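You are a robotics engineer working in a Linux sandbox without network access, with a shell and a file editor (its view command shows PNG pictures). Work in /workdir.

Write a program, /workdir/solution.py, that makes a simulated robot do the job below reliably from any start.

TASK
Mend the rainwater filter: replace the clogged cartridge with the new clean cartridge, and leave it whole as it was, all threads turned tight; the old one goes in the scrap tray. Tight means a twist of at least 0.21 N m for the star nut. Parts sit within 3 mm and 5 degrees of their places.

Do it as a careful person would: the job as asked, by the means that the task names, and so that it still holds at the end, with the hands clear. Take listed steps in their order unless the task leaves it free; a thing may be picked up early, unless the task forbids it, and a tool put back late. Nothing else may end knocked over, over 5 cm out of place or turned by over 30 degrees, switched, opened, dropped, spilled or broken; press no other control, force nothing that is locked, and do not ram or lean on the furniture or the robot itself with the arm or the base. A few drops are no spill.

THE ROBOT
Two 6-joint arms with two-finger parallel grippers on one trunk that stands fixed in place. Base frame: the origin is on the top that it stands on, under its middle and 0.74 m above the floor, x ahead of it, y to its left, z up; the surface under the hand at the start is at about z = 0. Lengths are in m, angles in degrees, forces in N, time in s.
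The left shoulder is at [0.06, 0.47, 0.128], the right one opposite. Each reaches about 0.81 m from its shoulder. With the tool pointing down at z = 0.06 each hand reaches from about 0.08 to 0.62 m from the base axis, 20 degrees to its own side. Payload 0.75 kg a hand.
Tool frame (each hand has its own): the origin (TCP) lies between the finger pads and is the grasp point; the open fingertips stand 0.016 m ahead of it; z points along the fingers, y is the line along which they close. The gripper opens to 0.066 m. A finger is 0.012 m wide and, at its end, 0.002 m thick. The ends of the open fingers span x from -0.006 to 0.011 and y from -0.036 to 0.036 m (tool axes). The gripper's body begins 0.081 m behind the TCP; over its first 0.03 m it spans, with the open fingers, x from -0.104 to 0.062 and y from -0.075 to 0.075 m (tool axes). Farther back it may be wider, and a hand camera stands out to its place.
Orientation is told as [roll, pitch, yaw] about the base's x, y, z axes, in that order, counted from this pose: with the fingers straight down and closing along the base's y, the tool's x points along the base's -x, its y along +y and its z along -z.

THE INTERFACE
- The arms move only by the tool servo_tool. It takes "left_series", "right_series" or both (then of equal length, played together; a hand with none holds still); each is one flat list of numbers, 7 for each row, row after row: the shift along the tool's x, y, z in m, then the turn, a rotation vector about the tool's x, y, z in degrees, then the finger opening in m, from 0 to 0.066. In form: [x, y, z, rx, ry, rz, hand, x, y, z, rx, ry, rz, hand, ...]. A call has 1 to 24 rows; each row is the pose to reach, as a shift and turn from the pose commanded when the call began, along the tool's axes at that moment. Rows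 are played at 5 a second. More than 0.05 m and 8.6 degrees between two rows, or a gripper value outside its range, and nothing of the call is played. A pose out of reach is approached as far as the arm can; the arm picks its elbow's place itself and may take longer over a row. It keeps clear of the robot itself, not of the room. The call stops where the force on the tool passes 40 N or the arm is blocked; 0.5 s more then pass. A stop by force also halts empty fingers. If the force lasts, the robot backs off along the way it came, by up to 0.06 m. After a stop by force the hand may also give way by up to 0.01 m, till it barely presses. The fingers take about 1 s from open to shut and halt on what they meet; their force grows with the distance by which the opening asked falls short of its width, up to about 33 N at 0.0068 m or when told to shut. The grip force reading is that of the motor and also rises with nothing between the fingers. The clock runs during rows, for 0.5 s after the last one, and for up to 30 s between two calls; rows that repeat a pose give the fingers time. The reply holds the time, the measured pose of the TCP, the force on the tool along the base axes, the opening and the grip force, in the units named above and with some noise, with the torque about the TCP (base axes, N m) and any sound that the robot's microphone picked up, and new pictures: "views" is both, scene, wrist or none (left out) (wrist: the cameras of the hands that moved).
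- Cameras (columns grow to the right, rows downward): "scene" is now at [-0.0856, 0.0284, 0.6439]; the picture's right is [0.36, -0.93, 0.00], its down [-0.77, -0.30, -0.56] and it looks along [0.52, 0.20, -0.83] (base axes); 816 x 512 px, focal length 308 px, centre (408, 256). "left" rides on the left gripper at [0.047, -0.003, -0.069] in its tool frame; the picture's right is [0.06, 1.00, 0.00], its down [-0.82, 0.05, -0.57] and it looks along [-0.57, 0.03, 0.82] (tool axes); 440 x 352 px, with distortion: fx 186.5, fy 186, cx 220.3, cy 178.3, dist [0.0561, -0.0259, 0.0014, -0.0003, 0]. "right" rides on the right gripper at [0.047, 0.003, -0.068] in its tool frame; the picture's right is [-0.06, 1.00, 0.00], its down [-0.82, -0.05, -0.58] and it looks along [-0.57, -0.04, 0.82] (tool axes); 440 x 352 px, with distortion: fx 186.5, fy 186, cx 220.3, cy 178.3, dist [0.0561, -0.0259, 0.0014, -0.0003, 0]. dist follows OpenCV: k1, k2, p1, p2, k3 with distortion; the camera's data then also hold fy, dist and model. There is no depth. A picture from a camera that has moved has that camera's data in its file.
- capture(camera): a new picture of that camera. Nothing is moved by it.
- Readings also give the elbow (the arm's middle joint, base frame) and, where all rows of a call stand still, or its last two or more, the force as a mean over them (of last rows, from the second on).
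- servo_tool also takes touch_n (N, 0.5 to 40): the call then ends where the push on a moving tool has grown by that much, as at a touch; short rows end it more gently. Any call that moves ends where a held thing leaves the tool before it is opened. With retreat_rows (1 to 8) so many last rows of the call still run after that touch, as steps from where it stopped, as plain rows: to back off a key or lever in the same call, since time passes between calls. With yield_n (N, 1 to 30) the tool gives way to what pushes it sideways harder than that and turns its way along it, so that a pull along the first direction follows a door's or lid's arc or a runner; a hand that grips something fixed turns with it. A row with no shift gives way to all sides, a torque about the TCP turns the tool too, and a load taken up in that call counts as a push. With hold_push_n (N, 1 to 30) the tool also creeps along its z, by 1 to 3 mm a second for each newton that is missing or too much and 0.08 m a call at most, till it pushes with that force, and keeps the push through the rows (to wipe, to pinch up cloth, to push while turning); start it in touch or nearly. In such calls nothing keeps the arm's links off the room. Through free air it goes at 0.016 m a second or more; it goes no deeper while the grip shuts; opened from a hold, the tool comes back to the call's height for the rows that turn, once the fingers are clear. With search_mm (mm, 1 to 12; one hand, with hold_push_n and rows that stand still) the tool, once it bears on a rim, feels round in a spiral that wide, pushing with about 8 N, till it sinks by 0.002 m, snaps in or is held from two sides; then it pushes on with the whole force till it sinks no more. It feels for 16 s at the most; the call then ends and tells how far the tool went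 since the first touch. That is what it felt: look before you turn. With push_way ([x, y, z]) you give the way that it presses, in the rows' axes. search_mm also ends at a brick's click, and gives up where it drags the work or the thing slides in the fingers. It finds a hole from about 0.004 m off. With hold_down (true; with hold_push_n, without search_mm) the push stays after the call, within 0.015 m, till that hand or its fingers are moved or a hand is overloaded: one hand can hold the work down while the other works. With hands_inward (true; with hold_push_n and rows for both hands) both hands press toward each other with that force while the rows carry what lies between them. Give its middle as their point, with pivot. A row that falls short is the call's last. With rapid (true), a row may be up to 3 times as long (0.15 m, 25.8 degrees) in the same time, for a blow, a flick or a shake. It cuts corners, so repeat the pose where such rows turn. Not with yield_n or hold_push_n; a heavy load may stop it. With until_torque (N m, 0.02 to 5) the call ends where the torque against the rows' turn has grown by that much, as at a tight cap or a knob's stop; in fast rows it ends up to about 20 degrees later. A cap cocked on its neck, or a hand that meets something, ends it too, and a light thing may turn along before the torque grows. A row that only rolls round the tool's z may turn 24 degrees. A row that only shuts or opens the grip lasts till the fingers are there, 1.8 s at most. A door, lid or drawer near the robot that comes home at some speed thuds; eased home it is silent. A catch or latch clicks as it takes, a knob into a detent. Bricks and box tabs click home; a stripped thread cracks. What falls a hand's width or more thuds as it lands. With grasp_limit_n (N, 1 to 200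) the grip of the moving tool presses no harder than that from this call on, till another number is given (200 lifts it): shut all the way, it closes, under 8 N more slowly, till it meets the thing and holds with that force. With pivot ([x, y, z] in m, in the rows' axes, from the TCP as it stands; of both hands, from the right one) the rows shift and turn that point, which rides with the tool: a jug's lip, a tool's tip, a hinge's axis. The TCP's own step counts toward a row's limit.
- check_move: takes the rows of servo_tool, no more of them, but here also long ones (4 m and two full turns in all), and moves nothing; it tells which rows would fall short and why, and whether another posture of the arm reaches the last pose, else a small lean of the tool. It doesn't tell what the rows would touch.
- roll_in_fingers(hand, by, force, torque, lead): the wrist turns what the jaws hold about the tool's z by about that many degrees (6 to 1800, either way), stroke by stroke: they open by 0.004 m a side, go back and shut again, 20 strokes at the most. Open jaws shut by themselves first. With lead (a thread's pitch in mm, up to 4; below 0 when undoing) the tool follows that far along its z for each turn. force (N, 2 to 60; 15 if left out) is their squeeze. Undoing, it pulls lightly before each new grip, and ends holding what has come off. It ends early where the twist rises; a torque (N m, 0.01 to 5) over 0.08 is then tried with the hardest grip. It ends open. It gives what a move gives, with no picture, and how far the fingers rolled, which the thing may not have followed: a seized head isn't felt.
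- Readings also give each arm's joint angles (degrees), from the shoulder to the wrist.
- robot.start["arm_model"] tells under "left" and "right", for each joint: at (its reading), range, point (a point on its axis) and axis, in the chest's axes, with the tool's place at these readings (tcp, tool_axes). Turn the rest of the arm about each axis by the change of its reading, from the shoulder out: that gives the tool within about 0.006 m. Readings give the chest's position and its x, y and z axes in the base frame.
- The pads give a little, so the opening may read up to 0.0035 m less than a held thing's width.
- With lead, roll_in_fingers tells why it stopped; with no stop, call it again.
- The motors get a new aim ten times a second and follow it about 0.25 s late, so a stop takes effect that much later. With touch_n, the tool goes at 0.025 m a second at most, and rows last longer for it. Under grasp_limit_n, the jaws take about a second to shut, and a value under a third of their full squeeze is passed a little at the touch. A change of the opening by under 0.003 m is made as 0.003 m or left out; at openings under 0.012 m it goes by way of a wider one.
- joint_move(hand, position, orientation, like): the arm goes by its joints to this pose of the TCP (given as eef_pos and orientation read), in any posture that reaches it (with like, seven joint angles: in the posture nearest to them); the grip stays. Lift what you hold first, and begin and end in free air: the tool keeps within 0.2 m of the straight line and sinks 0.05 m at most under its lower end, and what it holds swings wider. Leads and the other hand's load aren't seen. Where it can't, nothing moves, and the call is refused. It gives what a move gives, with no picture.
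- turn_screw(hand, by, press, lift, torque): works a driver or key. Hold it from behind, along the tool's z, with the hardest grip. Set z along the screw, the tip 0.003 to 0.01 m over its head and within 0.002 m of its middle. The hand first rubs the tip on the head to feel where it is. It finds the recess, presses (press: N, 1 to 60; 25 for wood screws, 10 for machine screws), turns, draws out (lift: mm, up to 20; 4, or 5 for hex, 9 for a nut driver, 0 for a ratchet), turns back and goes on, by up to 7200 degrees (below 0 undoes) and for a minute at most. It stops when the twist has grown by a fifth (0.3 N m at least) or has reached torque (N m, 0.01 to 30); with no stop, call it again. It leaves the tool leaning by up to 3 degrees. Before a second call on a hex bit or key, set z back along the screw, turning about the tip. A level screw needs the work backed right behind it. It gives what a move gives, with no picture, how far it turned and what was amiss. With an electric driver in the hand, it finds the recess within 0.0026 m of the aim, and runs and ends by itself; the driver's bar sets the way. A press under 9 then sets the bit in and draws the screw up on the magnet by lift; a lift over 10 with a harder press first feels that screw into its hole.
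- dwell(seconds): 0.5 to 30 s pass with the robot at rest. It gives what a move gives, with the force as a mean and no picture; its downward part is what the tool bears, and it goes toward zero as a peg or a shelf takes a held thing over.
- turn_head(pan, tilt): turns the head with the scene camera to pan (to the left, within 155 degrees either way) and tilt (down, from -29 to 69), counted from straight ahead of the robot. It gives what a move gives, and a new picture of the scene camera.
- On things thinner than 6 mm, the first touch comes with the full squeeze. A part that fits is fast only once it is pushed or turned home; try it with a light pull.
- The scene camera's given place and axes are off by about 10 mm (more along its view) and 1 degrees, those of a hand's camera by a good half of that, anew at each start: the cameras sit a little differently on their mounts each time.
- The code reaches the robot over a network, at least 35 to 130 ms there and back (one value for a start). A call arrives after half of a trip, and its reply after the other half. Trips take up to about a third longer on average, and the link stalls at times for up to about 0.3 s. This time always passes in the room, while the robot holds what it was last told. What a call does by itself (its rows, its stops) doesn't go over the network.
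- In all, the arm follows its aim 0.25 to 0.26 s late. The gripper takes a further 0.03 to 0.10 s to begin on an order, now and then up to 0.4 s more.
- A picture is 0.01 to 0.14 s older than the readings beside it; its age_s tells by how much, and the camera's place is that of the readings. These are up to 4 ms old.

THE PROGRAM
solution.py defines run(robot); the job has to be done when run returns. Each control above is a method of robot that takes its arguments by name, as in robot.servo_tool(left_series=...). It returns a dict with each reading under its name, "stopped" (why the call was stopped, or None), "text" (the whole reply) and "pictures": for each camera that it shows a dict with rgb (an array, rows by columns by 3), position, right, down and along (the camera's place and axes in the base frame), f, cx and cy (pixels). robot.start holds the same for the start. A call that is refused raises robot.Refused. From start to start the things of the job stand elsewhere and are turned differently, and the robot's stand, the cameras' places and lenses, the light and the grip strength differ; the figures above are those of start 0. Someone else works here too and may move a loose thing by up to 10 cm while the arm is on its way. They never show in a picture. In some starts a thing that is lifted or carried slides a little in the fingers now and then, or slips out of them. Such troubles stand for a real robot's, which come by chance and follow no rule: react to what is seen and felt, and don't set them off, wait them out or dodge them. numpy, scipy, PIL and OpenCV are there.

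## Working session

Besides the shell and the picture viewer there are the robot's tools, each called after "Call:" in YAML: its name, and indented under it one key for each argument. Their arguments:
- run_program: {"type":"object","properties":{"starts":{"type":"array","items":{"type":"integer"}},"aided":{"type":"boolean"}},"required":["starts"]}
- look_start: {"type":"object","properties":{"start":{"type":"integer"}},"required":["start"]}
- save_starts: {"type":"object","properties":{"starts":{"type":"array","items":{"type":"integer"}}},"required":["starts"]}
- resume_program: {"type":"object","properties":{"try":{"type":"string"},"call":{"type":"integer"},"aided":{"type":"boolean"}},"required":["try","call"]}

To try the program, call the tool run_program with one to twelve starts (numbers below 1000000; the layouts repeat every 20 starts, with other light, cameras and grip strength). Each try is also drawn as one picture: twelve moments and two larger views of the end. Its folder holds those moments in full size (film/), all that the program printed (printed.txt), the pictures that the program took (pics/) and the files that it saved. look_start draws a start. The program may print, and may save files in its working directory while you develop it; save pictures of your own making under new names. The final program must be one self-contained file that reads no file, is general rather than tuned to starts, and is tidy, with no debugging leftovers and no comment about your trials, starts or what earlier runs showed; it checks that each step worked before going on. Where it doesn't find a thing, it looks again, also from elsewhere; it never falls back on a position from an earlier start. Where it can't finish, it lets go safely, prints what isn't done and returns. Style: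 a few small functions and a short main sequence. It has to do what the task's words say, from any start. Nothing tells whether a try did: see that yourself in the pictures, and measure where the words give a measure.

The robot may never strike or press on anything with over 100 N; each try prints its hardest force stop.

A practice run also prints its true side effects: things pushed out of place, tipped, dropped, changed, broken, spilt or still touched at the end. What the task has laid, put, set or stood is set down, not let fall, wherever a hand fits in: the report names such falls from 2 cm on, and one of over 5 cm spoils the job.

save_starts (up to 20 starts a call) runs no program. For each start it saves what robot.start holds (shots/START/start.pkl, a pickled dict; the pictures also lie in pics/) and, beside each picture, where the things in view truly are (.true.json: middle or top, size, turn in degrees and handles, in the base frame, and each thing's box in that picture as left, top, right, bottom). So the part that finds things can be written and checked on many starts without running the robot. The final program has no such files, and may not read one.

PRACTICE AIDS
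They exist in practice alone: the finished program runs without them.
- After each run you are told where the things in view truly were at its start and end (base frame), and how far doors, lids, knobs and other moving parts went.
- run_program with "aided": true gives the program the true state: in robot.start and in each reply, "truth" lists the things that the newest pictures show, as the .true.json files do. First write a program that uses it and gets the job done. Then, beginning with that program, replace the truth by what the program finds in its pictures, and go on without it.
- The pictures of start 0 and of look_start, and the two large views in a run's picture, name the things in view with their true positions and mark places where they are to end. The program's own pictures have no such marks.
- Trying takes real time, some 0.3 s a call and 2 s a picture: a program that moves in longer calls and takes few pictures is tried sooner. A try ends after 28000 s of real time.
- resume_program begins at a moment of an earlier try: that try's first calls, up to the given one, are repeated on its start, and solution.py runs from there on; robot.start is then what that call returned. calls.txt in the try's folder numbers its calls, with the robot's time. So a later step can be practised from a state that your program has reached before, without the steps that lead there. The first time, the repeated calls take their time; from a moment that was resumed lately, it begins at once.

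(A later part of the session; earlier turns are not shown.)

```bash
cd /workdir && wc -l src/*.py && cat src/a_geometry.py src/b_vision.py
```

```text
  244 src/a_geometry.py
  300 src/b_vision.py
  232 src/c_arm.py
  193 src/d_bench.py
   54 src/dev.py
  514 src/e_job.py
 1537 total
"""Change the cartridge of the rainwater filter.

The bolted filter is the landmark: each hand learns where it truly is by matching the filter's
outline in its own camera. Loose parts, standing or held, are measured by their outlines too.
Poses are 4 x 4 matrices in the base frame; lengths are in m, angles in rad unless said otherwise.
"""
from collections import namedtuple
from copy import copy
from itertools import chain, combinations, islice

import cv2
import numpy as np
from scipy import ndimage
from scipy.spatial.transform import Rotation

inv, norm = np.linalg.inv, np.linalg.norm
DEG = np.pi / 180
UP = np.array([0.0, 0.0, 1.0])
FINGERS_DOWN = np.diag([-1.0, 1.0, -1.0])
OPEN = 0.066
STUD_Y = 0.082


class Mishap(Exception):
    """Something went wrong that another attempt may put right."""


class Lost(Mishap):
    """A part is no longer where it was believed to be."""


class Failed(Exception):
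    """A step cannot be done."""


# ---------------------------------------------------------------- poses and shapes

def pose_of(position, rotation=np.eye(3)):
    pose = np.eye(4)
    pose[:3, :3], pose[:3, 3] = rotation, position
    return pose


def turn(vector):
    return Rotation.from_rotvec(vector).as_matrix()


def nudged(pose, step):
    """The pose shifted by step[:3] and turned about its own origin by step[3:]."""
    return pose_of(pose[:3, 3] + step[:3], turn(step[3:]) @ pose[:3, :3])


def step_to(goal, pose):
    spin = Rotation.from_matrix(goal[:3, :3] @ pose[:3, :3].T).as_rotvec()
    return np.r_[goal[:3, 3] - pose[:3, 3], spin]


def raised(pose, height):
    return pose_of(UP * height) @ pose


def spun(pose, angle):
    return nudged(pose, np.r_[0, 0, 0, UP * angle])


def twirled(pose, angle):
    return pose @ pose_of(0, turn(UP * angle))


def upright(pose):
    return pose_of(pose[:3, 3], turn(UP * yaw_of(pose)))


def apart(pose, other):
    return norm(pose[:2, 3] - other[:2, 3])


def at_height(pose, z):
    return raised(pose, z - pose[2, 3])


def apply(pose, points):
    return points @ pose[:3, :3].T + pose[:3, 3]


def yaw_of(pose):
    return np.arctan2(-pose[0, 1], pose[1, 1])


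def tilt_of(pose):
    return np.arccos(np.clip(pose[2, 2], -1, 1))


def wrapped(angle, period=2 * np.pi):
    return (angle + period / 2) % period - period / 2


def slopes(function, size):
    """The Jacobian of a function at zero."""
    zero = function(np.zeros(size))
    return np.array([function(1e-6 * unit) - zero for unit in np.eye(size)]).T / 1e-6


def spread(mm, degrees):
    """The covariance of a pose from its standard deviations."""
    return np.diag(np.r_[np.ones(3) * mm / 1000, np.ones(3) * degrees * DEG] ** 2)


def ring(radius, y=0.0, lobes=0.0):
    count = 48 if lobes else int(np.clip(radius * 1800, 16, 72))
    angle = np.arange(count) * 2 * np.pi / count
    radii = radius + lobes * np.cos(6 * angle)
    return np.c_[radii * np.cos(angle), radii * np.sin(angle) + y]


def oblong(half_x, half_y):
    corners = np.array([[1, -1], [1, 1], [-1, 1], [-1, -1], [1, -1]]) * [half_x, half_y]
    return np.vstack([np.linspace(a, b, int(norm(b - a) / 0.004) + 1, endpoint=False)
                      for a, b in zip(corners, corners[1:])])


def slab(back, front, half_y, z):
    """Points all over a level rectangle."""
    xs, ys = (np.linspace(a, b, int((b - a) / 0.022) + 2) for a, b in ((back, front), (-half_y, half_y)))
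    return np.array([[x, y, z] for x in xs for y in ys])


class Prism:
    """An upright piece of a part. `edges` names those that show: the top's far and near rim,
    the foot and the sides. No edge shows against another prism of the same `paint`."""

    def __init__(self, corners, foot, top, edges="", paint=None):
        self.corners, self.foot, self.top, self.edges, self.paint = corners, foot, top, edges, paint
        sides = np.roll(corners, -1, 0) - corners
        self.middles = corners + sides / 2
        self.tangents = np.c_[sides, np.zeros(len(sides))] / norm(sides, axis=1)[:, None]
        self.normals = np.cross(self.tangents, UP)
        self.faces = np.vstack([np.unique(self.normals.round(6), axis=0), UP, -UP])
        self.limits = np.r_[(self.faces[:-2, :2] @ corners.T).max(1), top, -foot]

    def outline(self, eye):
        """Rows of point and tangent along the edges that are seen from the eye."""
        front = ((eye[:2] - self.middles) * self.normals[:, :2]).sum(1) > 0
        rims = {"far": (self.top, front != (eye[2] > self.top)), "near": (self.top, front & (eye[2] > self.top)),
                "foot": (self.foot, front != (eye[2] < self.foot))}
        rows = [np.c_[self.middles, np.full(len(front), z), self.tangents][shown & (name in self.edges)]
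                for name, (z, shown) in rims.items()]
        if "sides" in self.edges:
            rows += [np.r_[corner, z, UP] for corner in self.corners[front != np.roll(front, 1)]
                     for z in np.arange(self.foot + 0.003, self.top - 0.001, 0.005)]
        return np.vstack(rows)

    def crosses(self, eye, points, reach):
        """Which lines of sight meet the prism within `reach` times the way to their point."""
        rate = (points - eye) @ self.faces.T + 1e-12
        hit = (self.limits + 0.0005 - self.faces @ eye) / rate
        return np.where(rate < 0, hit, 0).max(1) < np.where(rate > 0, hit, reach).min(1).clip(max=reach)


class Part:
    """A rigid thing. Its origin is where it is gripped, `height` over its foot, and it looks the
    same after a turn by `period` (None if round). Over its `seat` it has to rise by `depth` to
    come free, and the last `fit` of its way down is a close fit. Fallen over, it lies tilted by
    one of `falls` (degrees). What is `fixed` is a landmark; `missed` lists where it proved not to be."""

    def __init__(self, name, prisms, colour=None, height=0.0, width=0.0, period=None, depth=0.0, fit=0.0, falls=()):
        self.name, self.prisms, self.colour, self.period, self.falls = name, prisms, colour, period, falls
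        self.height, self.width, self.depth, self.fit = height, width, depth, fit
        self.corners = np.vstack([np.c_[prism.corners, np.full(len(prism.corners), z - height)]
                                  for prism in prisms for z in (prism.foot, prism.top)])
        self.radius = norm(self.corners[:, :2], axis=1).max()
        self.pose = self.seat = self.spot = None
        self.fixed, self.missed = False, []

    def frame(self):
        return self.pose @ pose_of(-UP * self.height)

    def at(self, pose):
        twin = copy(self)
        twin.pose = pose
        return twin

    def on_table(self):
        return apply(self.pose, self.corners)[:, 2].min() < 0.009

    def at_seat(self):
        return apart(self.pose, self.seat) < 0.04 and not self.on_table()

    def fallen(self):
        return tilt_of(self.pose) > 45 * DEG

    def resting(self, pose):
        """The pose lowered until the part touches the table."""
        return raised(pose, -apply(pose, self.corners)[:, 2].min())

    def spins(self, pose):
        """The poses that differ from this one by a turn that changes nothing."""
        return [twirled(pose, angle) for angle in np.arange(0, 2 * np.pi - 1e-6, self.period or 15 * DEG)]


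def make_base():
    studs = [Prism(ring(0.0037, y), 0.012, 0.134, "far sides") for y in (STUD_Y, -STUD_Y)]
    return Part("base", studs + [Prism(oblong(0.0584, 0.1033), 0, 0.005, "far"),
                                 Prism(oblong(0.095, 0.009), 0.012, 0.032),
                                 Prism(ring(0.053), 0.006, 0.0453, "far"),
                                 Prism(ring(0.0451), 0.045, 0.0453, "far"),
                                 Prism(ring(0.0062), 0.044, 0.0445, "far near")])


def make_cover():
    prisms = [Prism(ring(0.0528), 0, 0.0772, "far", "blue"),
              Prism(oblong(0.0129, 0.0949), 0.0712, 0.078, "far foot", "blue"),
              Prism(oblong(0.025, 0.01), 0.079, 0.098)]
    return Part("cover", prisms, "blue", height=0.097, width=0.02, period=np.pi, depth=0.069, fit=0.053)


def make_nut(name):
    prisms = [Prism(ring(0.0154, lobes=0.0014), 0.0244, 0.0367, "far foot sides", "red"),
              Prism(ring(0.01), 0.017, 0.0234, paint="red"), Prism(ring(0.009), 0, 0.016, "foot sides")]
    return Part(name, prisms, "red", height=0.033, width=0.031, period=np.pi / 3, depth=0.01, fit=0.01, falls=(73, 180))


def make_strainer():
    prisms = [Prism(ring(0.0427), 0, 0.0628, "far near"), Prism(ring(0.0088), 0.0638, 0.0788, "far foot sides")]
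    return Part("strainer", prisms, "pale", height=0.081, width=0.018, depth=0.056, fit=0.01, falls=(90,))


def make_cartridge(name):
    prisms = [Prism(ring(0.0277), 0, 0.06, "far near foot sides"),
              Prism(ring(0.0107), 0.061, 0.0777, "far near foot sides")]
    return Part(name, prisms, "pale", height=0.079, width=0.022, depth=0.032, fit=0.03, falls=(90,))


def make_tray():
    return Part("scrap tray", [Prism(oblong(0.075, 0.075), 0, 0.035, "far")])


def make_stand():
    feet = [Prism(ring(radius, y) + [0.06, 0], 0, top) for y in (0.47, -0.47)
            for radius, top in ((0.105, 0.04), (0.075, 0.17))]
    neck = [Prism(ring(0.025) - [0.4 * (z - 0.1), 0], z, z + 0.05) for z in np.arange(0.1, 0.45, 0.05)]
    return Part("stand", [Prism(ring(0.055), 0, 0.03), Prism(oblong(0.04, 0.04), 0, 0.14), *neck, *feet])


# ---------------------------------------------------------------- pictures

FINGER = np.array([[14.45, 15.39, -15], [8.39, 1.59, 16], [8.38, 0, 16], [-1.5, 0, 16],
                   [-16.54, 4.14, -25]]) / 1000


def camera_pose(picture):
    axes = np.array([picture["right"], picture["down"], picture["along"]]).T
    return pose_of(picture["position"], Rotation.from_matrix(axes).as_matrix())


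def sample(image, pixels):
    pixels = np.nan_to_num(pixels).clip(-1e4, 1e4).astype(np.float32)
    return cv2.remap(image, pixels[..., 0], pixels[..., 1], cv2.INTER_LINEAR,
                     borderMode=cv2.BORDER_REPLICATE)


class View:
    """A picture with the pose of its camera; `blind` marks what the fingers cover."""

    def __init__(self, picture, pose):
        self.rgb, self.pose = np.asarray(picture["rgb"], np.uint8), pose
        self.focal = np.array([picture["f"], picture.get("fy", picture["f"])])
        self.centre = np.array([picture["cx"], picture["cy"]])
        self.dist = np.array(picture.get("dist", np.zeros(5)), float)
        self.smooth = cv2.GaussianBlur(self.rgb.astype(np.float32), (0, 0), 0.7)
        self.blind = np.pad(np.zeros(np.array(self.rgb.shape[:2]) - 8, np.uint8), 4, constant_values=1)

    def pixels(self, points):
        local = apply(inv(self.pose), points)
        x, y = (np.clip(local[..., i] / np.maximum(local[..., 2], 1e-3), -1.5, 1.5) for i in (0, 1))
        k1, k2, p1, p2, k3 = self.dist
        r = x * x + y * y
        gain = 1 + r * (k1 + r * (k2 + r * k3))
        bent = np.stack([x * gain + 2 * p1 * x * y + p2 * (r + 2 * x * x),
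                         y * gain + 2 * p2 * x * y + p1 * (r + 2 * y * y)], -1)
        return bent * self.focal + self.centre

    def on_level(self, pixels, z):
        """Where the pixels' lines of sight meet the height z."""
        flat = (np.reshape(pixels, (-1, 1, 2)) - self.centre) / self.focal
        flat = cv2.undistortPoints(flat, np.eye(3), self.dist)[:, 0]
        rays = np.c_[flat, np.ones(len(flat))] @ self.pose[:3, :3].T
        return self.pose[:3, 3] + rays * ((z - self.pose[2, 3]) / np.minimum(rays[:, 2:], -1e-3))

    def shows(self, pixels):
        return sample(self.blind, np.reshape(pixels, (-1, 1, 2)))[:, 0] == 0

    def across(self, outline):
        """The outline's pixels and the directions across it."""
        pixels = self.pixels(outline[:, :3])
        along = self.pixels(outline[:, :3] + 1e-4 * outline[:, 3:]) - pixels
        return pixels, along[:, ::-1] * [-1, 1] / (norm(along, axis=1)[:, None] + 1e-12)

    def contrast(self, pixels, normals, offsets):
        """The change of colour per pixel at these offsets across an outline."""
        line = pixels[:, None] + offsets[:, None] * normals[:, None]
        half, along = normals[:, None] / 2, normals[:, None, ::-1] * [1, -1]
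        return norm(sum(sample(self.smooth, line + k * along + half)
                        - sample(self.smooth, line + k * along - half) for k in (-1, 0, 1)), axis=2) / 3

    def edges_near(self, pixels, normals, window):
        """The offset and the strength of the likeliest edge beside each pixel."""
        offsets = np.arange(-window - 0.5, window + 0.6, 0.5)
        strength = self.contrast(pixels, normals, offsets)
        before, here, after = strength[:, :-2], strength[:, 1:-1], strength[:, 2:]
        score = (here > before) * (here >= after) * here * np.exp(-0.5 * (offsets[1:-1] / window) ** 2)
        exact = offsets[1:-1] + 0.25 * (before - after) / np.minimum(before - 2 * here + after, -1e-6)
        best = np.arange(len(pixels)), score.argmax(1)
        return exact[best].clip(-window, window), score[best]

    def mask(self, colour):
        """Which pixels have a colour, judged against the table's wood."""
        tint = np.log(self.smooth + 8)
        red, green, blue = np.moveaxis(self.smooth + 8, 2, 0)
        woody = (abs(red / green - 1.3) < 0.2) & (abs(green / blue - 1.4) < 0.3)
        tint -= np.median(tint[woody], axis=0) if woody.any() else 0
        light, redder, bluer = tint.mean(2), tint[..., 0] - tint[..., 1], tint[..., 2] - tint[..., 1]
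        return {"red": (redder > 0.25) & (bluer > -0.1),
                "blue": bluer - redder > 0.7,
                "yellow": (bluer < -0.35) & (redder < 0.12),
                "pale": (abs(bluer - redder - 0.475) < 0.225) & (tint[..., 2] > 0.15),
                "table": (norm(tint - light[..., None], axis=2) < 0.14) & (abs(light) < 0.7)}[colour]

    def on_grid(self, colour, points):
        """For a grid of points: which have the colour, and which show at all."""
        pixels = self.pixels(points)
        shown = sample(self.blind, pixels) == 0
        return shown * sample(self.mask(colour).astype(np.float32), pixels), shown.astype(np.float32)

    def patches(self, colour):
        """The pixels of each patch of a colour, the largest first."""
        labels, _ = ndimage.label(ndimage.binary_opening(self.mask(colour) & (self.blind == 0)))
        found = [np.c_[x, y] for y, x in ndimage.value_indices(labels, ignore_value=0).values()]
        return sorted((pixels for pixels in found if len(pixels) > 25), key=len, reverse=True)


def in_line(eye, part, other):
    """Whether two parts may overlap as seen from the eye."""
    ways = [apply(thing.pose, thing.corners.mean(0)) - eye for thing in (part, other)]
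    sizes = [np.arcsin(min(1, (thing.radius + 0.03) / norm(way))) for thing, way in zip((part, other), ways)]
    return np.arccos(np.clip(ways[0] @ ways[1] / norm(ways[0]) / norm(ways[1]), -1, 1)) < sum(sizes)


def seen_outline(view, part, parts):
    """The part's edges in the base frame, without those that something hides."""
    frame, eye = part.frame(), view.pose[:3, 3]
    pieces = [(prism, inv(other.frame())) for other in {part, *parts} if in_line(eye, part, other)
              for prism in other.prisms]
    seen = [np.zeros((0, 6))]
    for prism in part.prisms:
        rows = prism.outline(apply(inv(frame), eye))
        if not len(rows):
            continue
        rows = np.c_[apply(frame, rows[:, :3]), rows[:, 3:] @ frame[:3, :3].T]
        rows = rows[view.shows(view.pixels(rows[:, :3]))]
        for other, back in pieces:
            if other is not prism:
                reach = 3 if prism.paint and prism.paint == other.paint else 0.99
                rows = rows[~other.crosses(apply(back, eye), apply(back, rows[:, :3]), reach)]
        seen.append(rows)
    return np.vstack(seen)


class Match:
    """Lays outlines on the edges in their views by one rigid step about `pivot`.

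    `outlines` gives pairs of view and outline for such a motion. `share` is the part of the
    outlines that ends on an edge, and `weight` how well the edges pin the step down."""

    def __init__(self, outlines, pivot, doubt, windows=(6, 4, 3, 2, 2), first=np.zeros(6)):
        self.pivot, self.step = pose_of(pivot), first
        self.share, self.count, self.weight = 0.0, 0, np.zeros((6, 6))
        for window in windows:
            found = [self.measure(view, outline, window)
                     for view, outline in outlines(self.motion()) if len(outline)]
            if found:
                self.improve(*map(np.concatenate, zip(*found)), inv(doubt), window)

    def motion(self, more=0):
        return nudged(self.pivot, self.step + more) @ inv(self.pivot)

    def measure(self, view, outline, window):
        pixels, normals = view.across(outline)
        points = apply(inv(self.motion()), outline[:, :3])
        rates = slopes(lambda more: (view.pixels(apply(self.motion(more), points)) * normals).sum(1), 6)
        return (rates, *view.edges_near(pixels, normals, window))

    def improve(self, rates, offsets, strength, prior, window):
        more = np.zeros(6)
        for _ in range(4):
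            trust = np.clip(strength / 12, 0, 1) ** 2 / (1 + (4 * (offsets - rates @ more) / window) ** 2)
            self.weight = rates.T @ (rates * trust[:, None])
            more = np.linalg.solve(self.weight + prior, rates.T @ (trust * offsets) - prior @ self.step)
        self.step, self.count = self.step + more, len(offsets)
        self.share = np.mean((abs(offsets - rates @ more) < 1) & (strength > 4))


def moved(outline, motion):
    return np.c_[apply(motion, outline[:, :3]), outline[:, 3:] @ motion[:3, :3].T]


def match_landmarks(view, parts, doubt, **options):
    """Matches the fixed parts about the camera, which thus truly lies the opposite step away."""
    believed = view.pose

    def outlines(motion):
        view.pose = inv(motion) @ believed
        outline = np.vstack([seen_outline(view, part, parts) for part in parts if part.fixed])
        view.pose = believed
        return [(view, moved(outline, motion))]
    return Match(outlines, believed[:3, 3], doubt, **options)


def seek_landmarks(view, parts, doubt, nut):
    """Matches the fixed parts from far off: tries guesses that lay the nut on a red patch."""
    eye, knob, dice = pose_of(view.pose[:3, 3]), nut.pose[:3, 3], np.random.default_rng(0)
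    rates = slopes(lambda step: view.pixels(apply(nudged(eye, step) @ inv(eye), knob)), 6)
    gain = doubt @ rates.T @ inv(rates @ doubt @ rates.T + 4 * np.eye(2))
    misses = [patch.mean(0) - view.pixels(knob) for patch in view.patches("red")[:4]]
    for attempt in range(15):
        for miss in sorted((miss for miss in misses if norm(miss) < 90), key=norm):
            first = dice.multivariate_normal(np.zeros(6), doubt) * (attempt > 0)
            match = match_landmarks(view, parts, doubt, first=first + gain @ (miss - rates @ first),
                                    windows=(14, 12, 10, 7, 5, 3, 2, 2))
            if match.share > 0.8 and match.count > 80:
                return match
    return None


def match_part(view, part, parts, guess, doubt, **options):
    """Matches one part near a guess; the result also has the `pose` that fits and its `merit`."""
    others = [other for other in parts if other is not part]
    match = Match(lambda motion: [(view, seen_outline(view, part.at(motion @ guess), others))],
                  guess[:3, 3], doubt, **options)
    match.pose, match.merit = match.motion() @ guess, match.share * min(1, match.count / 20)
    return match


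def likely_places(view, part, centre, reach, step=0.003):
    """Where, near a pose, the part's colour fills the round of its top and not the ring about it."""
    top = part.prisms[0]
    radius, cells = norm(top.corners, axis=1).min(), int((reach + 0.1) / step)
    shifts = np.dstack([*np.mgrid[-cells:cells + 1, -cells:cells + 1] * step, np.zeros((2 * cells + 1,) * 2)])
    coloured, shown = view.on_grid(part.colour, centre[:3, 3] + UP * (top.top - part.height) + shifts)
    away, cut = norm(shifts, axis=2), slice(cells - 33, cells + 34)
    inner, outer = (cv2.filter2D(coloured, -1, kernel) / np.maximum(cv2.filter2D(shown, -1, kernel), 0.5)
                    for area in (away < radius, abs(away - 1.25 * radius - 0.003) < 0.15 * radius + 0.002)
                    for kernel in [area[cut, cut] / area.sum()])
    score = (inner - outer) * (away < reach)
    while score.max() > 0.3:
        shift = shifts.reshape(-1, 3)[score.argmax()]
        yield pose_of(shift) @ centre
        score[norm(shifts - shift, axis=2) < radius] = 0


def likely_falls(view, part, pixel):
    """The fallen poses about a pixel whose outlines meet the most contrast, the likeliest first."""
    step, middle, found = norm(np.ptp(part.corners, axis=0)) / 35, part.corners.mean(0), []
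    shifts = np.mgrid[-12:13, -12:13, 0:1].reshape(3, -1).T * step
    for tilt in part.falls:
        for way in range(0, 360 if tilt < 180 else 1, 10):
            pose = part.resting(pose_of(0, turn(UP * way * DEG) @ turn([0, tilt * DEG, 0])))
            pose = pose_of(view.on_level(pixel, apply(pose, middle)[2])[0] - apply(pose, middle)) @ pose
            outline = seen_outline(view, part.at(pose), [])
            if len(outline) > 10:
                pixels = view.pixels(outline[:, :3] + shifts[:, None])
                across = view.across(outline)[1] * (0.5 + 0.6 * step * view.focal[0] / norm((pose - view.pose)[:3, 3]))
                change = sample(view.smooth, pixels + across) - sample(view.smooth, pixels - across)
                score = (norm(change, axis=2).clip(0, 40) * (sample(view.blind, pixels) == 0)).mean(1)
                found.append((score.max(), pose_of(shifts[score.argmax()]) @ pose))
    return [pose for _, pose in sorted(found, key=lambda pair: -pair[0])[:4]]


def match_places(view, part, parts, places):
    """The matches of a loose part at these places, turned this way and that, up to a very good one."""
    turns = sorted(np.arange(-0.5, 0.5, 15 * DEG / part.period) * part.period, key=abs) if part.period else [0]
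    for place in places:
        doubt = spread([4, 4, 2.5], [3, 3, 8]) if part.at(place).fallen() else spread([8, 8, 1.5], [0.7, 0.7, 12])
        for angle in turns:
            match = match_part(view, part, parts, twirled(place, angle), doubt, windows=(10, 7, 5, 3, 2, 2))
            yield match
            if match.merit > 0.85:
                return


def seek_tray(view):
    """The pose of a yellow square of the tray's size, or None."""
    for patch in view.patches("yellow"):
        middle, sides, angle = cv2.minAreaRect(view.on_level(patch, 0.025)[:, :2].astype(np.float32))
        if 0.135 < min(sides) and max(sides) < 0.19:
            return pose_of([*middle, 0], turn(UP * angle * DEG))
    return None


def likely_filters(view):
    """Poses of the filter's foot at which two red nuts stand on either side of a blue cover."""
    knobs = [view.on_level(patch.mean(0), 0.153)[0] for patch in view.patches("red")[:12]]
    for right, left in combinations(sorted(knobs, key=lambda knob: knob[1]), 2):
        middle, across = (left + right) / 2, left - right
        blue, _ = view.on_grid("blue", middle[None, None] - UP * 0.03)
        if abs(norm(across) - 2 * STUD_Y) < 0.025 and blue.any():
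            yield pose_of(middle * [1, 1, 0], turn(UP * np.arctan2(-across[0], across[1])))


def finger_corners(opening):
    return [(FINGER + [0, opening / 2, 0]) * [1, side, 1] for side in (1, -1)]


def finger_outline(opening):
    """The fingers' edges in the tool frame, with the finger always on the same side."""
    return np.array([np.r_[a + (b - a) * (k + 0.5) / count, side * (b - a) / norm(b - a)]
                     for side, corners in zip((1, -1), finger_corners(opening))
                     for a, b, count in zip(corners, corners[1:], (14, 1, 4, 14)) for k in range(count)])


def blind_fingers(view, tool, opening):
    for corners in finger_corners(opening):
        edge = view.pixels(apply(tool, corners))
        outer, inner = edge[0] + 6 * (edge[0] - edge[1]), edge[4] + 6 * (edge[4] - edge[3])
        shape = [np.vstack([outer, edge, inner]).round().astype(np.int32)]
        cv2.fillPoly(view.blind, shape, 1)
        cv2.polylines(view.blind, shape, True, 1, 7)


def find_mount(shots):
    """The camera's true pose in the tool frame, from pairs of a view in that frame and an opening."""
    shifts = np.mgrid[-9:10, -9:10, -12:13].reshape(3, -1).T * 0.002
    score = 0
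    for view, opening in shots:
        outline = finger_outline(opening)
        pixels, normals = view.pixels(outline[:, :3] + shifts[:, None]), view.across(outline)[1]
        light = np.log(view.smooth.max(2) + 10)
        score += (sample(light, pixels - 3 * normals) - sample(light, pixels + 3 * normals)).clip(-1, 1).sum(1)
    told = shots[0][0].pose
    match = Match(lambda motion: [(view, moved(finger_outline(opening), motion)) for view, opening in shots],
                  told[:3, 3], spread(20, 1.5), (5, 4, 3, 2, 2), np.r_[shifts[abs(score).argmax()], 0, 0, 0])
    return inv(match.motion()) @ told if match.share > 0.7 else None
```

```bash
cd /workdir && cat src/c_arm.py src/d_bench.py
```

```text
# ---------------------------------------------------------------- arms

JOINTS = [0, 1, 3, 4, 5, 6]
REACH = 0.596
SAG = np.array([0, -0.7, -0.55, 0, 0.1, 0]) * DEG
FRICTION = np.array([0.13, 0.68, 0.42, 0.13, 0.25, 0.2]) * DEG
PLAY = np.array([0.1, 0.15, 0.15, 0.25, 0.25, 0.25]) * DEG
HAND = np.vstack([slab(-0.006, 0.011, 0.03, 0.016), slab(-0.02, 0.02, 0.06, -0.04),
                  slab(0.03, 0.062, 0.02, -0.06), slab(-0.104, 0.062, 0.075, -0.081)])
FOREARM = slab(0.06, 0.16, 0.03, -0.04) @ np.array([[1, 0, 0.3], [0, 1, 0], [0, 0, 1]])
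MISREAD = np.r_[np.array([1, 1, 1.2, 3.5, 2.5, 2.5]) * DEG, 0.015, 0.015, 0.006, 0.6 * DEG, 0.6 * DEG, 1.5 * DEG]


class Chain:
    """An arm's kinematics as its motors tell them."""

    def __init__(self, start, side):
        model = start["arm_model"][side]
        chest = pose_of(start["chest position"], np.transpose(start["chest axes"]))
        self.zero = np.radians(model["at"])[JOINTS]
        self.limits = np.radians(model["range"])[JOINTS]
        axes = np.array(model["axis"])[JOINTS] @ chest[:3, :3].T
        self.axes = axes / norm(axes, axis=1)[:, None]
        self.points = apply(chest, np.array(model["point"])[JOINTS])
        tool = chest @ pose_of(model["tcp"], np.transpose(model["tool_axes"]))
        self.tool = pose_of(tool[:3, 3], Rotation.from_matrix(tool[:3, :3]).as_matrix())

    def forward(self, angles):
        """The tool's pose and its Jacobian."""
        pose, axes, points = np.eye(4), [], []
        for axis, point, spin in zip(self.axes, self.points, turn(self.axes * (angles - self.zero)[:, None])):
            axes.append(pose[:3, :3] @ axis)
            points.append(apply(pose, point))
            pose = pose @ pose_of(point - spin @ point, spin)
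        pose = pose @ self.tool
        return pose, np.c_[np.cross(axes, pose[:3, 3] - points), axes].T

    def solve(self, goal, angles):
        for _ in range(30):
            pose, rates = self.forward(angles)
            change = np.linalg.solve(rates.T @ rates + 1e-6 * np.eye(6), rates.T @ step_to(goal, pose))
            angles = angles + change / max(1, abs(change).max() / 0.4)
            angles[2] = max(angles[2], 5 * DEG)
            if abs(change).max() < 1e-5:
                break
        return angles


class Arm:
    """One arm, moved by where its tool truly is.

    `errors` holds what the pictures have taught: the joints' offsets, the shift of the stand, and
    the joints' play just now. `slack` is how far each joint's aim leads it against its friction."""

    def __init__(self, robot, side):
        self.robot, self.side, self.sign = robot, side, 1 if side == "left" else -1
        self.chain = Chain(robot.start, side)
        self.shoulder = self.chain.points[1]
        self.rest = self.facing(self.shoulder + [0.16, -0.04 * self.sign, 0.19])
        self.errors, self.doubt = np.zeros(18), np.diag(np.r_[MISREAD, PLAY] ** 2)
        self.angles, self.slack = self.chain.zero, np.zeros(6)
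        self.grip, self.mount, self.held, self.hold = OPEN, None, None, None
        self.read(robot.start)

    def read(self, reply, ordered=0):
        self.reply, self.opening = reply, reply[self.side + "_opening"]
        spin = Rotation.from_euler("xyz", reply[self.side + "_orientation"], degrees=True).as_matrix()
        self.told = pose_of(reply[self.side + "_eef_pos"], spin @ FINGERS_DOWN)
        angles = self.chain.solve(self.told, np.radians(reply[self.side + "_joint angles"])[JOINTS])
        went, self.angles = angles - self.angles, angles
        self.slack = np.clip(self.slack + ordered - went, -FRICTION, FRICTION)
        kept = np.r_[np.ones(12), np.full(6, np.exp(-0.02 - norm(went) / 0.2))]
        self.errors = self.errors * kept
        self.doubt = self.doubt * np.outer(kept, kept) + np.diag(np.r_[MISREAD, PLAY] ** 2 * (1 - kept ** 2))
        self.update()
        if self.held and self.opening < self.held.width - 0.006:
            lost, self.held = self.held, None
            raise Lost(f"the {lost.name} slipped out of the fingers")

    def update(self):
        self.pose = self.true_pose(self.errors)
        if self.held:
            self.held.pose = self.pose @ self.hold

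    def true_pose(self, errors):
        return nudged(np.eye(4), errors[6:12]) @ self.chain.forward(self.angles + errors[:6] + errors[12:])[0]

    def angles_for(self, goal, near):
        offsets = self.errors[:6] + self.errors[12:]
        return self.chain.solve(inv(nudged(np.eye(4), self.errors[6:12])) @ goal, near + offsets) - offsets

    def bearing(self, position):
        return np.arctan2(position[1] - self.shoulder[1], position[0] - self.shoulder[0])

    def heading(self, pose):
        """How far the wrist is rolled: at zero the camera is on the shoulder's side."""
        return wrapped(yaw_of(pose) - self.bearing(pose[:3, 3]))

    def facing(self, position, heading=0.0):
        return pose_of(position, turn(UP * (self.bearing(position) + heading)) @ FINGERS_DOWN)

    def ceiling(self, places, tool):
        """The greatest height at which the hand, turned like `tool`, gets over these places."""
        wrist = places[..., :2] - 0.2 * tool[:2, 2] - (self.shoulder + self.errors[6:9])[:2]
        over = np.sqrt(np.maximum(REACH ** 2 - (wrist ** 2).sum(-1), 0))
        return np.minimum(self.shoulder[2] + over + 0.2 * tool[2, 2], 0.33)

    def strain(self, goal):
        """How far the arm is stretched beyond where it moves well."""
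        return max(0, norm(goal[:3, 3] - 0.2 * goal[:3, 2] - self.shoulder - self.errors[6:9]) - REACH + 0.03)

    def reaches(self, goal):
        if goal[2, 3] > self.ceiling(goal[:3, 3], goal) or abs(self.heading(goal)) > 150 * DEG:
            return False
        angles = self.angles_for(goal, np.r_[self.chain.zero[:5], self.sign * self.heading(goal)])
        low, high = self.chain.limits.T
        return bool(np.all((angles > low + DEG) & (angles < high - DEG)) and angles[4] > 20 * DEG)

    def bulk(self, places, turns, load):
        """Points all over the hand, its load and the forearm, for rows of places and orientations."""
        places = places[..., None, :]
        wrist = places - 0.2 * turns[..., None, :, 2]
        back = (self.shoulder - wrist) * [1, 1, 0]
        back /= norm(back, axis=-1, keepdims=True)
        forearm = wrist + FOREARM[:, :1] * back + FOREARM[:, 1:2] * np.cross(UP, back) + FOREARM[:, 2:] * UP
        return np.concatenate([places + np.vstack([HAND, *load]) @ np.swapaxes(turns, -1, -2), forearm], -2)

    def swing(self, goal):
        """The turn about the vertical to the goal, the way round that the wrist allows."""
        yaws = [self.bearing(pose[:3, 3]) + self.heading(pose) for pose in (goal, self.pose)]
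        return yaws[0] - yaws[1]

    def between(self, goal, share):
        swing = self.swing(goal)
        return spun(nudged(self.pose, share * step_to(spun(goal, -swing), self.pose)), share * swing)

    def send(self, rows, ordered=0, **options):
        series = [float(x) for row in rows for x in (*row[:3], *np.degrees(row[3:]), self.grip)]
        try:
            reply = self.robot.servo_tool(**{self.side + "_series": series}, **options)
        except self.robot.Refused as refusal:
            raise Mishap(f"the {self.side} arm cannot make a move ({refusal})") from refusal
        self.read(reply, ordered)
        return self.reply["stopped"]

    def play(self, path, **options):
        """Sends the joints along a path, leading each by its friction."""
        angles, slack = self.angles, self.slack
        first = angles + slack + SAG
        back, self.rows = inv(self.chain.forward(first)[0]), []
        for before, angles in zip([angles] + path, path):
            slack = np.clip(slack + 8 * (angles - before), -FRICTION, FRICTION)
            self.rows.append(step_to(back @ self.chain.forward(angles + slack + SAG)[0], np.eye(4)))
        return self.send(self.rows, angles + slack + SAG - first, **options)

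    def move(self, goal, pace=0.03, **options):
        """A straight move of `pace` a row, with a row of rest at its end; tells if it was stopped."""
        swing, path = self.swing(goal), [self.angles]
        step = step_to(spun(goal, -swing), self.pose)
        count = int(max(norm(step[:3]) / pace, (abs(swing) + norm(step[3:])) / (6.5 * DEG))) + 1
        for row in [*range(1, count + 1), count]:
            path.append(self.angles_for(self.between(goal, row / count), path[-1]))
        return any(self.play(path[row:row + 24], **options) for row in range(1, len(path), 24))

    def settle(self, goal, within):
        """Joints stick in small moves, so each try backs off and runs in the same way again."""
        way = np.array([1, 1, 1, 1, -1, 1])
        run_in = way * np.array([0.4, 0.5, 0.9, 0.7, 1.2, 1.0]) * DEG
        for attempt in range(8):
            dbg('settle', step_to(goal, self.pose) * U)  #dev
            if norm(step_to(goal, self.pose) * [1, 1, 0.3, 0.04, 0.04, 0.03]) < within * (1 + attempt / 8):
                return
            angles = self.angles_for(goal, self.angles)
            self.play([angles - run_in * left for left in (1, 1, 0.65, 0.3, 0, 0)])
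            self.slack = way * FRICTION

    def roll(self, angle, **options):
        """Turns the hand about its own axis; a positive angle drives a nut on."""
        count = int(abs(angle) / (23 * DEG)) + 1
        rows = [np.r_[0, 0, 0, 0, 0, angle * min(row / count, 1)] for row in range(1, count + 3)]
        return self.send(rows, **options)

    def tug(self):
        """Pulls up lightly and tells if the hand comes along. Friction may stop the first pull."""
        before = self.pose[2, 3]
        for _ in range(2):
            slack = self.slack
            stopped = self.move(raised(self.pose, 0.012), 0.003, touch_n=14)
            dbg('tug', (self.pose[2, 3] - before) * 1000, self.reply[self.side + '_ft_force'], stopped)  #dev
            if self.pose[2, 3] > before + 0.002:
                return True
            if not stopped:
                self.send([-self.rows[-1] / 2, -self.rows[-1]])
                self.slack = slack
        return False

    def twist(self):
        return self.reply[self.side + "_torque"][2]

        self.grip = opening
        self.send([np.zeros(6)])

    def picture(self):
        return self.robot.capture(camera=self.side)["pictures"][self.side]

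    def view(self):
        picture = self.picture()
        view = View(picture, self.pose @ self.mount)
        blind_fingers(view, self.pose, self.opening)
        return view

    def camera_rates(self):
        camera = self.pose @ self.mount
        return slopes(lambda more: step_to(self.true_pose(self.errors + more) @ self.mount, camera), 18)

    def camera_doubt(self):
        rates = self.camera_rates()
        return rates @ self.doubt @ rates.T

    def learn(self, view, match):
        """Takes in where the landmarks put the camera."""
        camera, before = inv(match.motion()) @ view.pose, self.errors
        for _ in range(3):
            rates = self.camera_rates()
            doubt = inv(inv(self.doubt) + rates.T @ match.weight @ rates)
            miss = step_to(camera, self.pose @ self.mount) + rates @ (self.errors - before)
            self.errors = before + doubt @ rates.T @ match.weight @ miss
            self.update()
        self.doubt, view.pose = doubt, self.pose @ self.mount


# ---------------------------------------------------------------- the bench

CELL = 0.01
GRID = np.moveaxis(np.mgrid[-16:66, -60:61, 0:1], 0, -1)[:, :, 0] * CELL
LEVELS = np.arange(50) * CELL
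CLUTTER = 0.27
CLEAR = 0.02


def cells(points):
    """The indices of points in the grid, and of their levels if they have three coordinates."""
    sizes = (*GRID.shape[:2], len(LEVELS))
    return tuple(np.rint((points[..., i] - GRID[0, 0, i]) / CELL).astype(int).clip(0, sizes[i] - 1)
                 for i in range(points.shape[-1]))


def load_of(part, hold):
    return [] if part is None else apply(hold, part.corners[::4])


def crowding(gaps, points):
    """How near sets of points come to things; zero if they have room."""
    return np.maximum(0.06 - gaps[cells(points)], 0).max(-1) ** 2 / 0.04


def landing(part, hold):
    """How a held part can be put on the table: upright, or as nearly so as the hand can lean."""
    fingers = inv(hold)[:3, 2]
    lean, axis = np.arccos(np.clip(-fingers[2], -1, 1)), np.cross(UP, fingers)
    return part.resting(pose_of(0, turn(axis / norm(axis) * (lean - 40 * DEG)) if lean > 80 * DEG else np.eye(3)))


class Bench:
    """The robot, and what it knows of the things before it."""

    def __init__(self, robot):
        self.robot, self.arms = robot, [Arm(robot, "left"), Arm(robot, "right")]
        self.base, self.cover, self.strainer = make_base(), make_cover(), make_strainer()
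        self.old, self.new = make_cartridge("clogged cartridge"), make_cartridge("clean cartridge")
        self.nuts, self.tray = [make_nut("left nut"), make_nut("right nut")], make_tray()
        self.stand, self.head_error = make_stand(), np.eye(4)
        self.stand.pose = np.eye(4)
        self.bare, self.clutter = np.ones(GRID.shape[:2], bool), np.zeros(GRID.shape[:2], bool)

    @property
    def parts(self):
        parts = [self.base, self.cover, self.strainer, self.old, self.new, *self.nuts, self.tray]
        return [part for part in parts if part.pose is not None]

    def put_filter(self, foot):
        seats = {self.base: (0, 0), self.old: (0, 0.014), self.strainer: (0, 0.036), self.cover: (0, 0.046),
                 self.nuts[0]: (STUD_Y, 0.124), self.nuts[1]: (-STUD_Y, 0.124)}
        for part, (y, z) in seats.items():
            part.pose = part.seat = foot @ pose_of([0, y, z + part.height])
            part.fixed = True
        self.new.seat = self.old.seat

    def retire(self, arm):
        if apart(arm.pose, arm.rest) > 0.03:
            self.travel(arm, arm.rest)

    def overview(self, pan=0):
        """A view from the head, with both hands out of its way."""
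        for arm in self.arms:
            self.retire(arm)
        picture = self.robot.turn_head(pan=pan, tilt=60)["pictures"]["scene"]
        return View(picture, camera_pose(picture) @ self.head_error)

    def look(self, arm):
        """A view from a hand, which also tells the arm where it is."""
        view = arm.view()
        match = match_landmarks(view, self.parts, arm.camera_doubt(), windows=(5, 3, 2, 2))
        before = arm.pose  #dev
        if match.share > 0.7 and match.count > 20:
            arm.learn(view, match)
        dbg('look', arm.side, match.share, match.count, step_to(arm.pose, before) * U); shot(view, self.parts)  #dev
        return view

    def hidden(self, view, points, parts):
        """Which points the stand or these parts hide."""
        eye = view.pose[:3, 3]
        return np.any([prism.crosses(apply(back, eye), apply(back, points), 1) for part in (self.stand, *parts)
                       for back in [inv(part.frame())] for prism in part.prisms], axis=0)

    def vacant(self, part, place):
        """Whether a part may be at a place, for all that is known."""
        alike = [other for other in self.parts if other is not part and other.colour == part.colour]
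        return (not self.clutter[cells(place[:2, 3])] and apart(place, self.base.pose) > 0.06
                and all(apart(place, other.pose) > other.radius for other in alike)
                and sum(apart(place, miss) < 0.025 for miss in part.missed) < 2)

    def fallen_places(self, view, part, centre, reach):
        """Fallen poses at the patches of the part's colour that belong to nothing else."""
        others = set(self.parts) - {part, self.tray}
        for patch in view.patches(part.colour):
            ground = view.on_level(patch.mean(0), 0)
            if (apart(pose_of(ground), centre) < reach and not self.clutter[cells(ground[0, :2])]
                    and not self.hidden(view, ground, others)):
                yield from likely_falls(view, part, patch.mean(0))

    def seek(self, view, part, reach, fallen=True):
        """The pose at which a view shows a loose part within reach of where it was, or None."""
        centre = part.resting(upright(self.base.pose if part.pose is None else part.pose))
        known = part.pose if part.pose is not None and part.on_table() else centre

        def matches(places, most):
            vacant = islice((place for place in places if self.vacant(part, place)), most)
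            return list(match_places(view, part, self.parts, vacant))
        found = matches(chain([known], likely_places(view, part, centre, reach)), 4)
        if fallen and (part.at(known).fallen() or all(match.merit < 0.65 for match in found)):
            found += matches(self.fallen_places(view, part, centre, reach), 24)
        best = max(found, key=lambda match: match.merit, default=None)
        globals()['BEST'] = best.pose if best else centre  #dev
        dbg('seek', part.name, best and best.merit, best and tilt_of(best.pose) / DEG, np.array([m.merit for m in found])[:24])  #dev
        return best.pose if best and best.merit > (0.55 if part.at(best.pose).fallen() else 0.65) else None

    def map_table(self, view):
        """Notes where the table is bare. What hides it, unless known, is taken to be tall."""
        self.bare = ndimage.median_filter(view.on_grid("table", GRID)[0], 3) > 0.5
        known = self.hidden(view, GRID.reshape(-1, 3), self.parts).reshape(self.bare.shape)
        strange = ~self.bare & (self.clutter | ~ndimage.binary_dilation(known, iterations=2))
        self.clutter = ndimage.binary_opening(strange, np.ones((7, 7)))
        self.clutter = ndimage.binary_dilation(self.clutter, iterations=6, mask=strange)
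        dbg_map(self, view)  #dev

    def gaps(self, without, booked=False):
        """For each cell and level, the distance to the nearest thing, also at its booked spot.
        Heights are better known than places, so they count for more."""
        heights = CLUTTER * self.clutter
        for part in {*self.parts, self.stand} - {without}:
            for pose in [part.pose] + [part.spot] * (booked and part.spot is not None):
                corners = apply(pose, part.corners)
                np.maximum.at(heights, cells(corners[:, :2]), corners[:, 2])
        return CELL * ndimage.distance_transform_edt(heights[..., None] <= LEVELS, sampling=(1, 1, 1.5))

    def easiest(self, arm, tools, part):
        """Of these poses of the hand, the best one to lift the part from, after its cost; or None."""
        tools, lift = np.array(tools), part.depth + CLEAR + 0.003
        costs = crowding(self.gaps(part), arm.bulk(tools[:, :3, 3], tools[:, :3, :3], []))
        costs += [0.005 * abs(arm.heading(tool)) + arm.strain(raised(tool, lift)) for tool in tools]
        return next(((costs[i], tools[i]) for i in costs.argsort() if arm.reaches(raised(tools[i], lift))), None)

    def free_spot(self, arm, part, hold):
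        """The best pose for a part on the bare table, after its cost; or None."""
        away = norm((GRID - arm.shoulder)[..., :2], axis=2)
        usable = CELL * ndimage.distance_transform_edt(self.bare) > 0.03 + 0.3 * part.radius
        usable &= (abs(away - 0.355) < 0.165) & (abs(GRID[..., 1]) < 0.45) & (GRID[..., 0] > -0.09)
        usable[1::2], usable[:, 1::2] = False, False
        spots, gaps, options = GRID[usable], self.gaps(part, booked=True), []
        ways = 0.04 * norm((spots - part.seat[:3, 3])[:, :2], axis=1) + 0.1 * np.maximum(away[usable] - 0.43, 0)
        for angle in np.arange(0, 360, 30) * DEG:
            pose = spun(landing(part, hold), angle)
            tool = pose @ inv(hold)
            places = spots + tool[:3, 3]
            points = arm.bulk(places, np.tile(tool[:3, :3], (len(spots), 1, 1)), load_of(part, hold))
            headings = np.array([abs(arm.heading(pose_of(place, tool[:3, :3]))) for place in places])
            costs = crowding(gaps, points) + ways + 0.003 * headings
            options += [(cost, pose_of(spot) @ pose) for cost, spot in zip(costs[headings < 2], spots[headings < 2])]
        for cost, spot in sorted(options, key=lambda option: option[0]):
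            if all(arm.reaches(raised(spot, height) @ inv(hold)) for height in (0.05, 0)):
                return cost, spot
        return None

    def levels_by(self, arm, goal, vias, shares):
        """How high the hand has to go on its way to each of these places, and on from there."""
        gaps, along = self.gaps(arm.held), np.linspace(0, 1, 24)[:, None]
        floors = np.maximum([CELL * (gaps < margin).sum(2) + 0.005 for margin in (0.016, 0.028)], CLEAR)
        turns = np.array([arm.between(goal, share)[:3, :3] for share in np.linspace(0, 1, 25)])
        for end, pose in enumerate((arm.pose, goal)):
            ways = along[..., None] * (vias - pose[:3, 3]) * [1, 1, 0]
            turned = turns[np.rint(24 * (end + along * (shares - end))).astype(int)]
            points = arm.bulk(pose[:3, 3] * [1, 1, 0] + ways, turned, load_of(arm.held, arm.hold))
            wide = (norm(ways, axis=2, keepdims=True) > 0.03).astype(int)
            yield (floors[(wide, *cells(points[..., :2]))] - points[..., 2]).max((0, 2))

    def travel(self, arm, goal):
        """Takes the hand through free air: up, across by way of one place, and down."""
        start, end, vias = arm.pose[:3, 3], goal[:3, 3], GRID[::3, ::3].reshape(-1, 3)
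        vias = np.vstack([(start + end) / 2, vias[abs(norm((vias - arm.shoulder)[:, :2], axis=1) - 0.37) < 0.2]])
        legs = np.array([norm((vias - point)[:, :2], axis=1) for point in (start, end)])
        shares = legs[0] / (legs.sum(0) + 1e-9)
        first, second = self.levels_by(arm, goal, vias, shares)
        levels = np.array([np.maximum(first, start[2]), np.maximum(first, second), np.maximum(second, end[2])])
        levels[1] = np.maximum(levels[1], np.minimum(levels[0], levels[2]))
        ceilings = [arm.ceiling(start, arm.pose), np.minimum(arm.ceiling(vias, arm.pose), arm.ceiling(vias, goal)),
                    arm.ceiling(end, goal)]
        excess = np.array([np.maximum(level - ceiling, 0) for level, ceiling in zip(levels, ceilings)])
        best = (legs.sum(0) + (levels + 30 * excess).sum(0) + 0.01 * (np.arange(len(vias)) > 0)).argmin()
        via = pose_of(vias[best], arm.between(goal, shares[best])[:3, :3])
        dbg('travel', arm.side, start * 1000, vias[best, :2] * 1000, end * 1000, levels[:, best] * 1000, excess[:, best].max())  #dev
        for pose in [*map(at_height, (arm.pose, via, goal), (levels - excess)[:, best]), goal]:
            if norm(step_to(pose, arm.pose) * [1, 1, 1, 0.1, 0.1, 0.1]) > 0.005 and arm.move(pose):
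                raise Mishap(f"the {arm.side} hand met something on its way")
```

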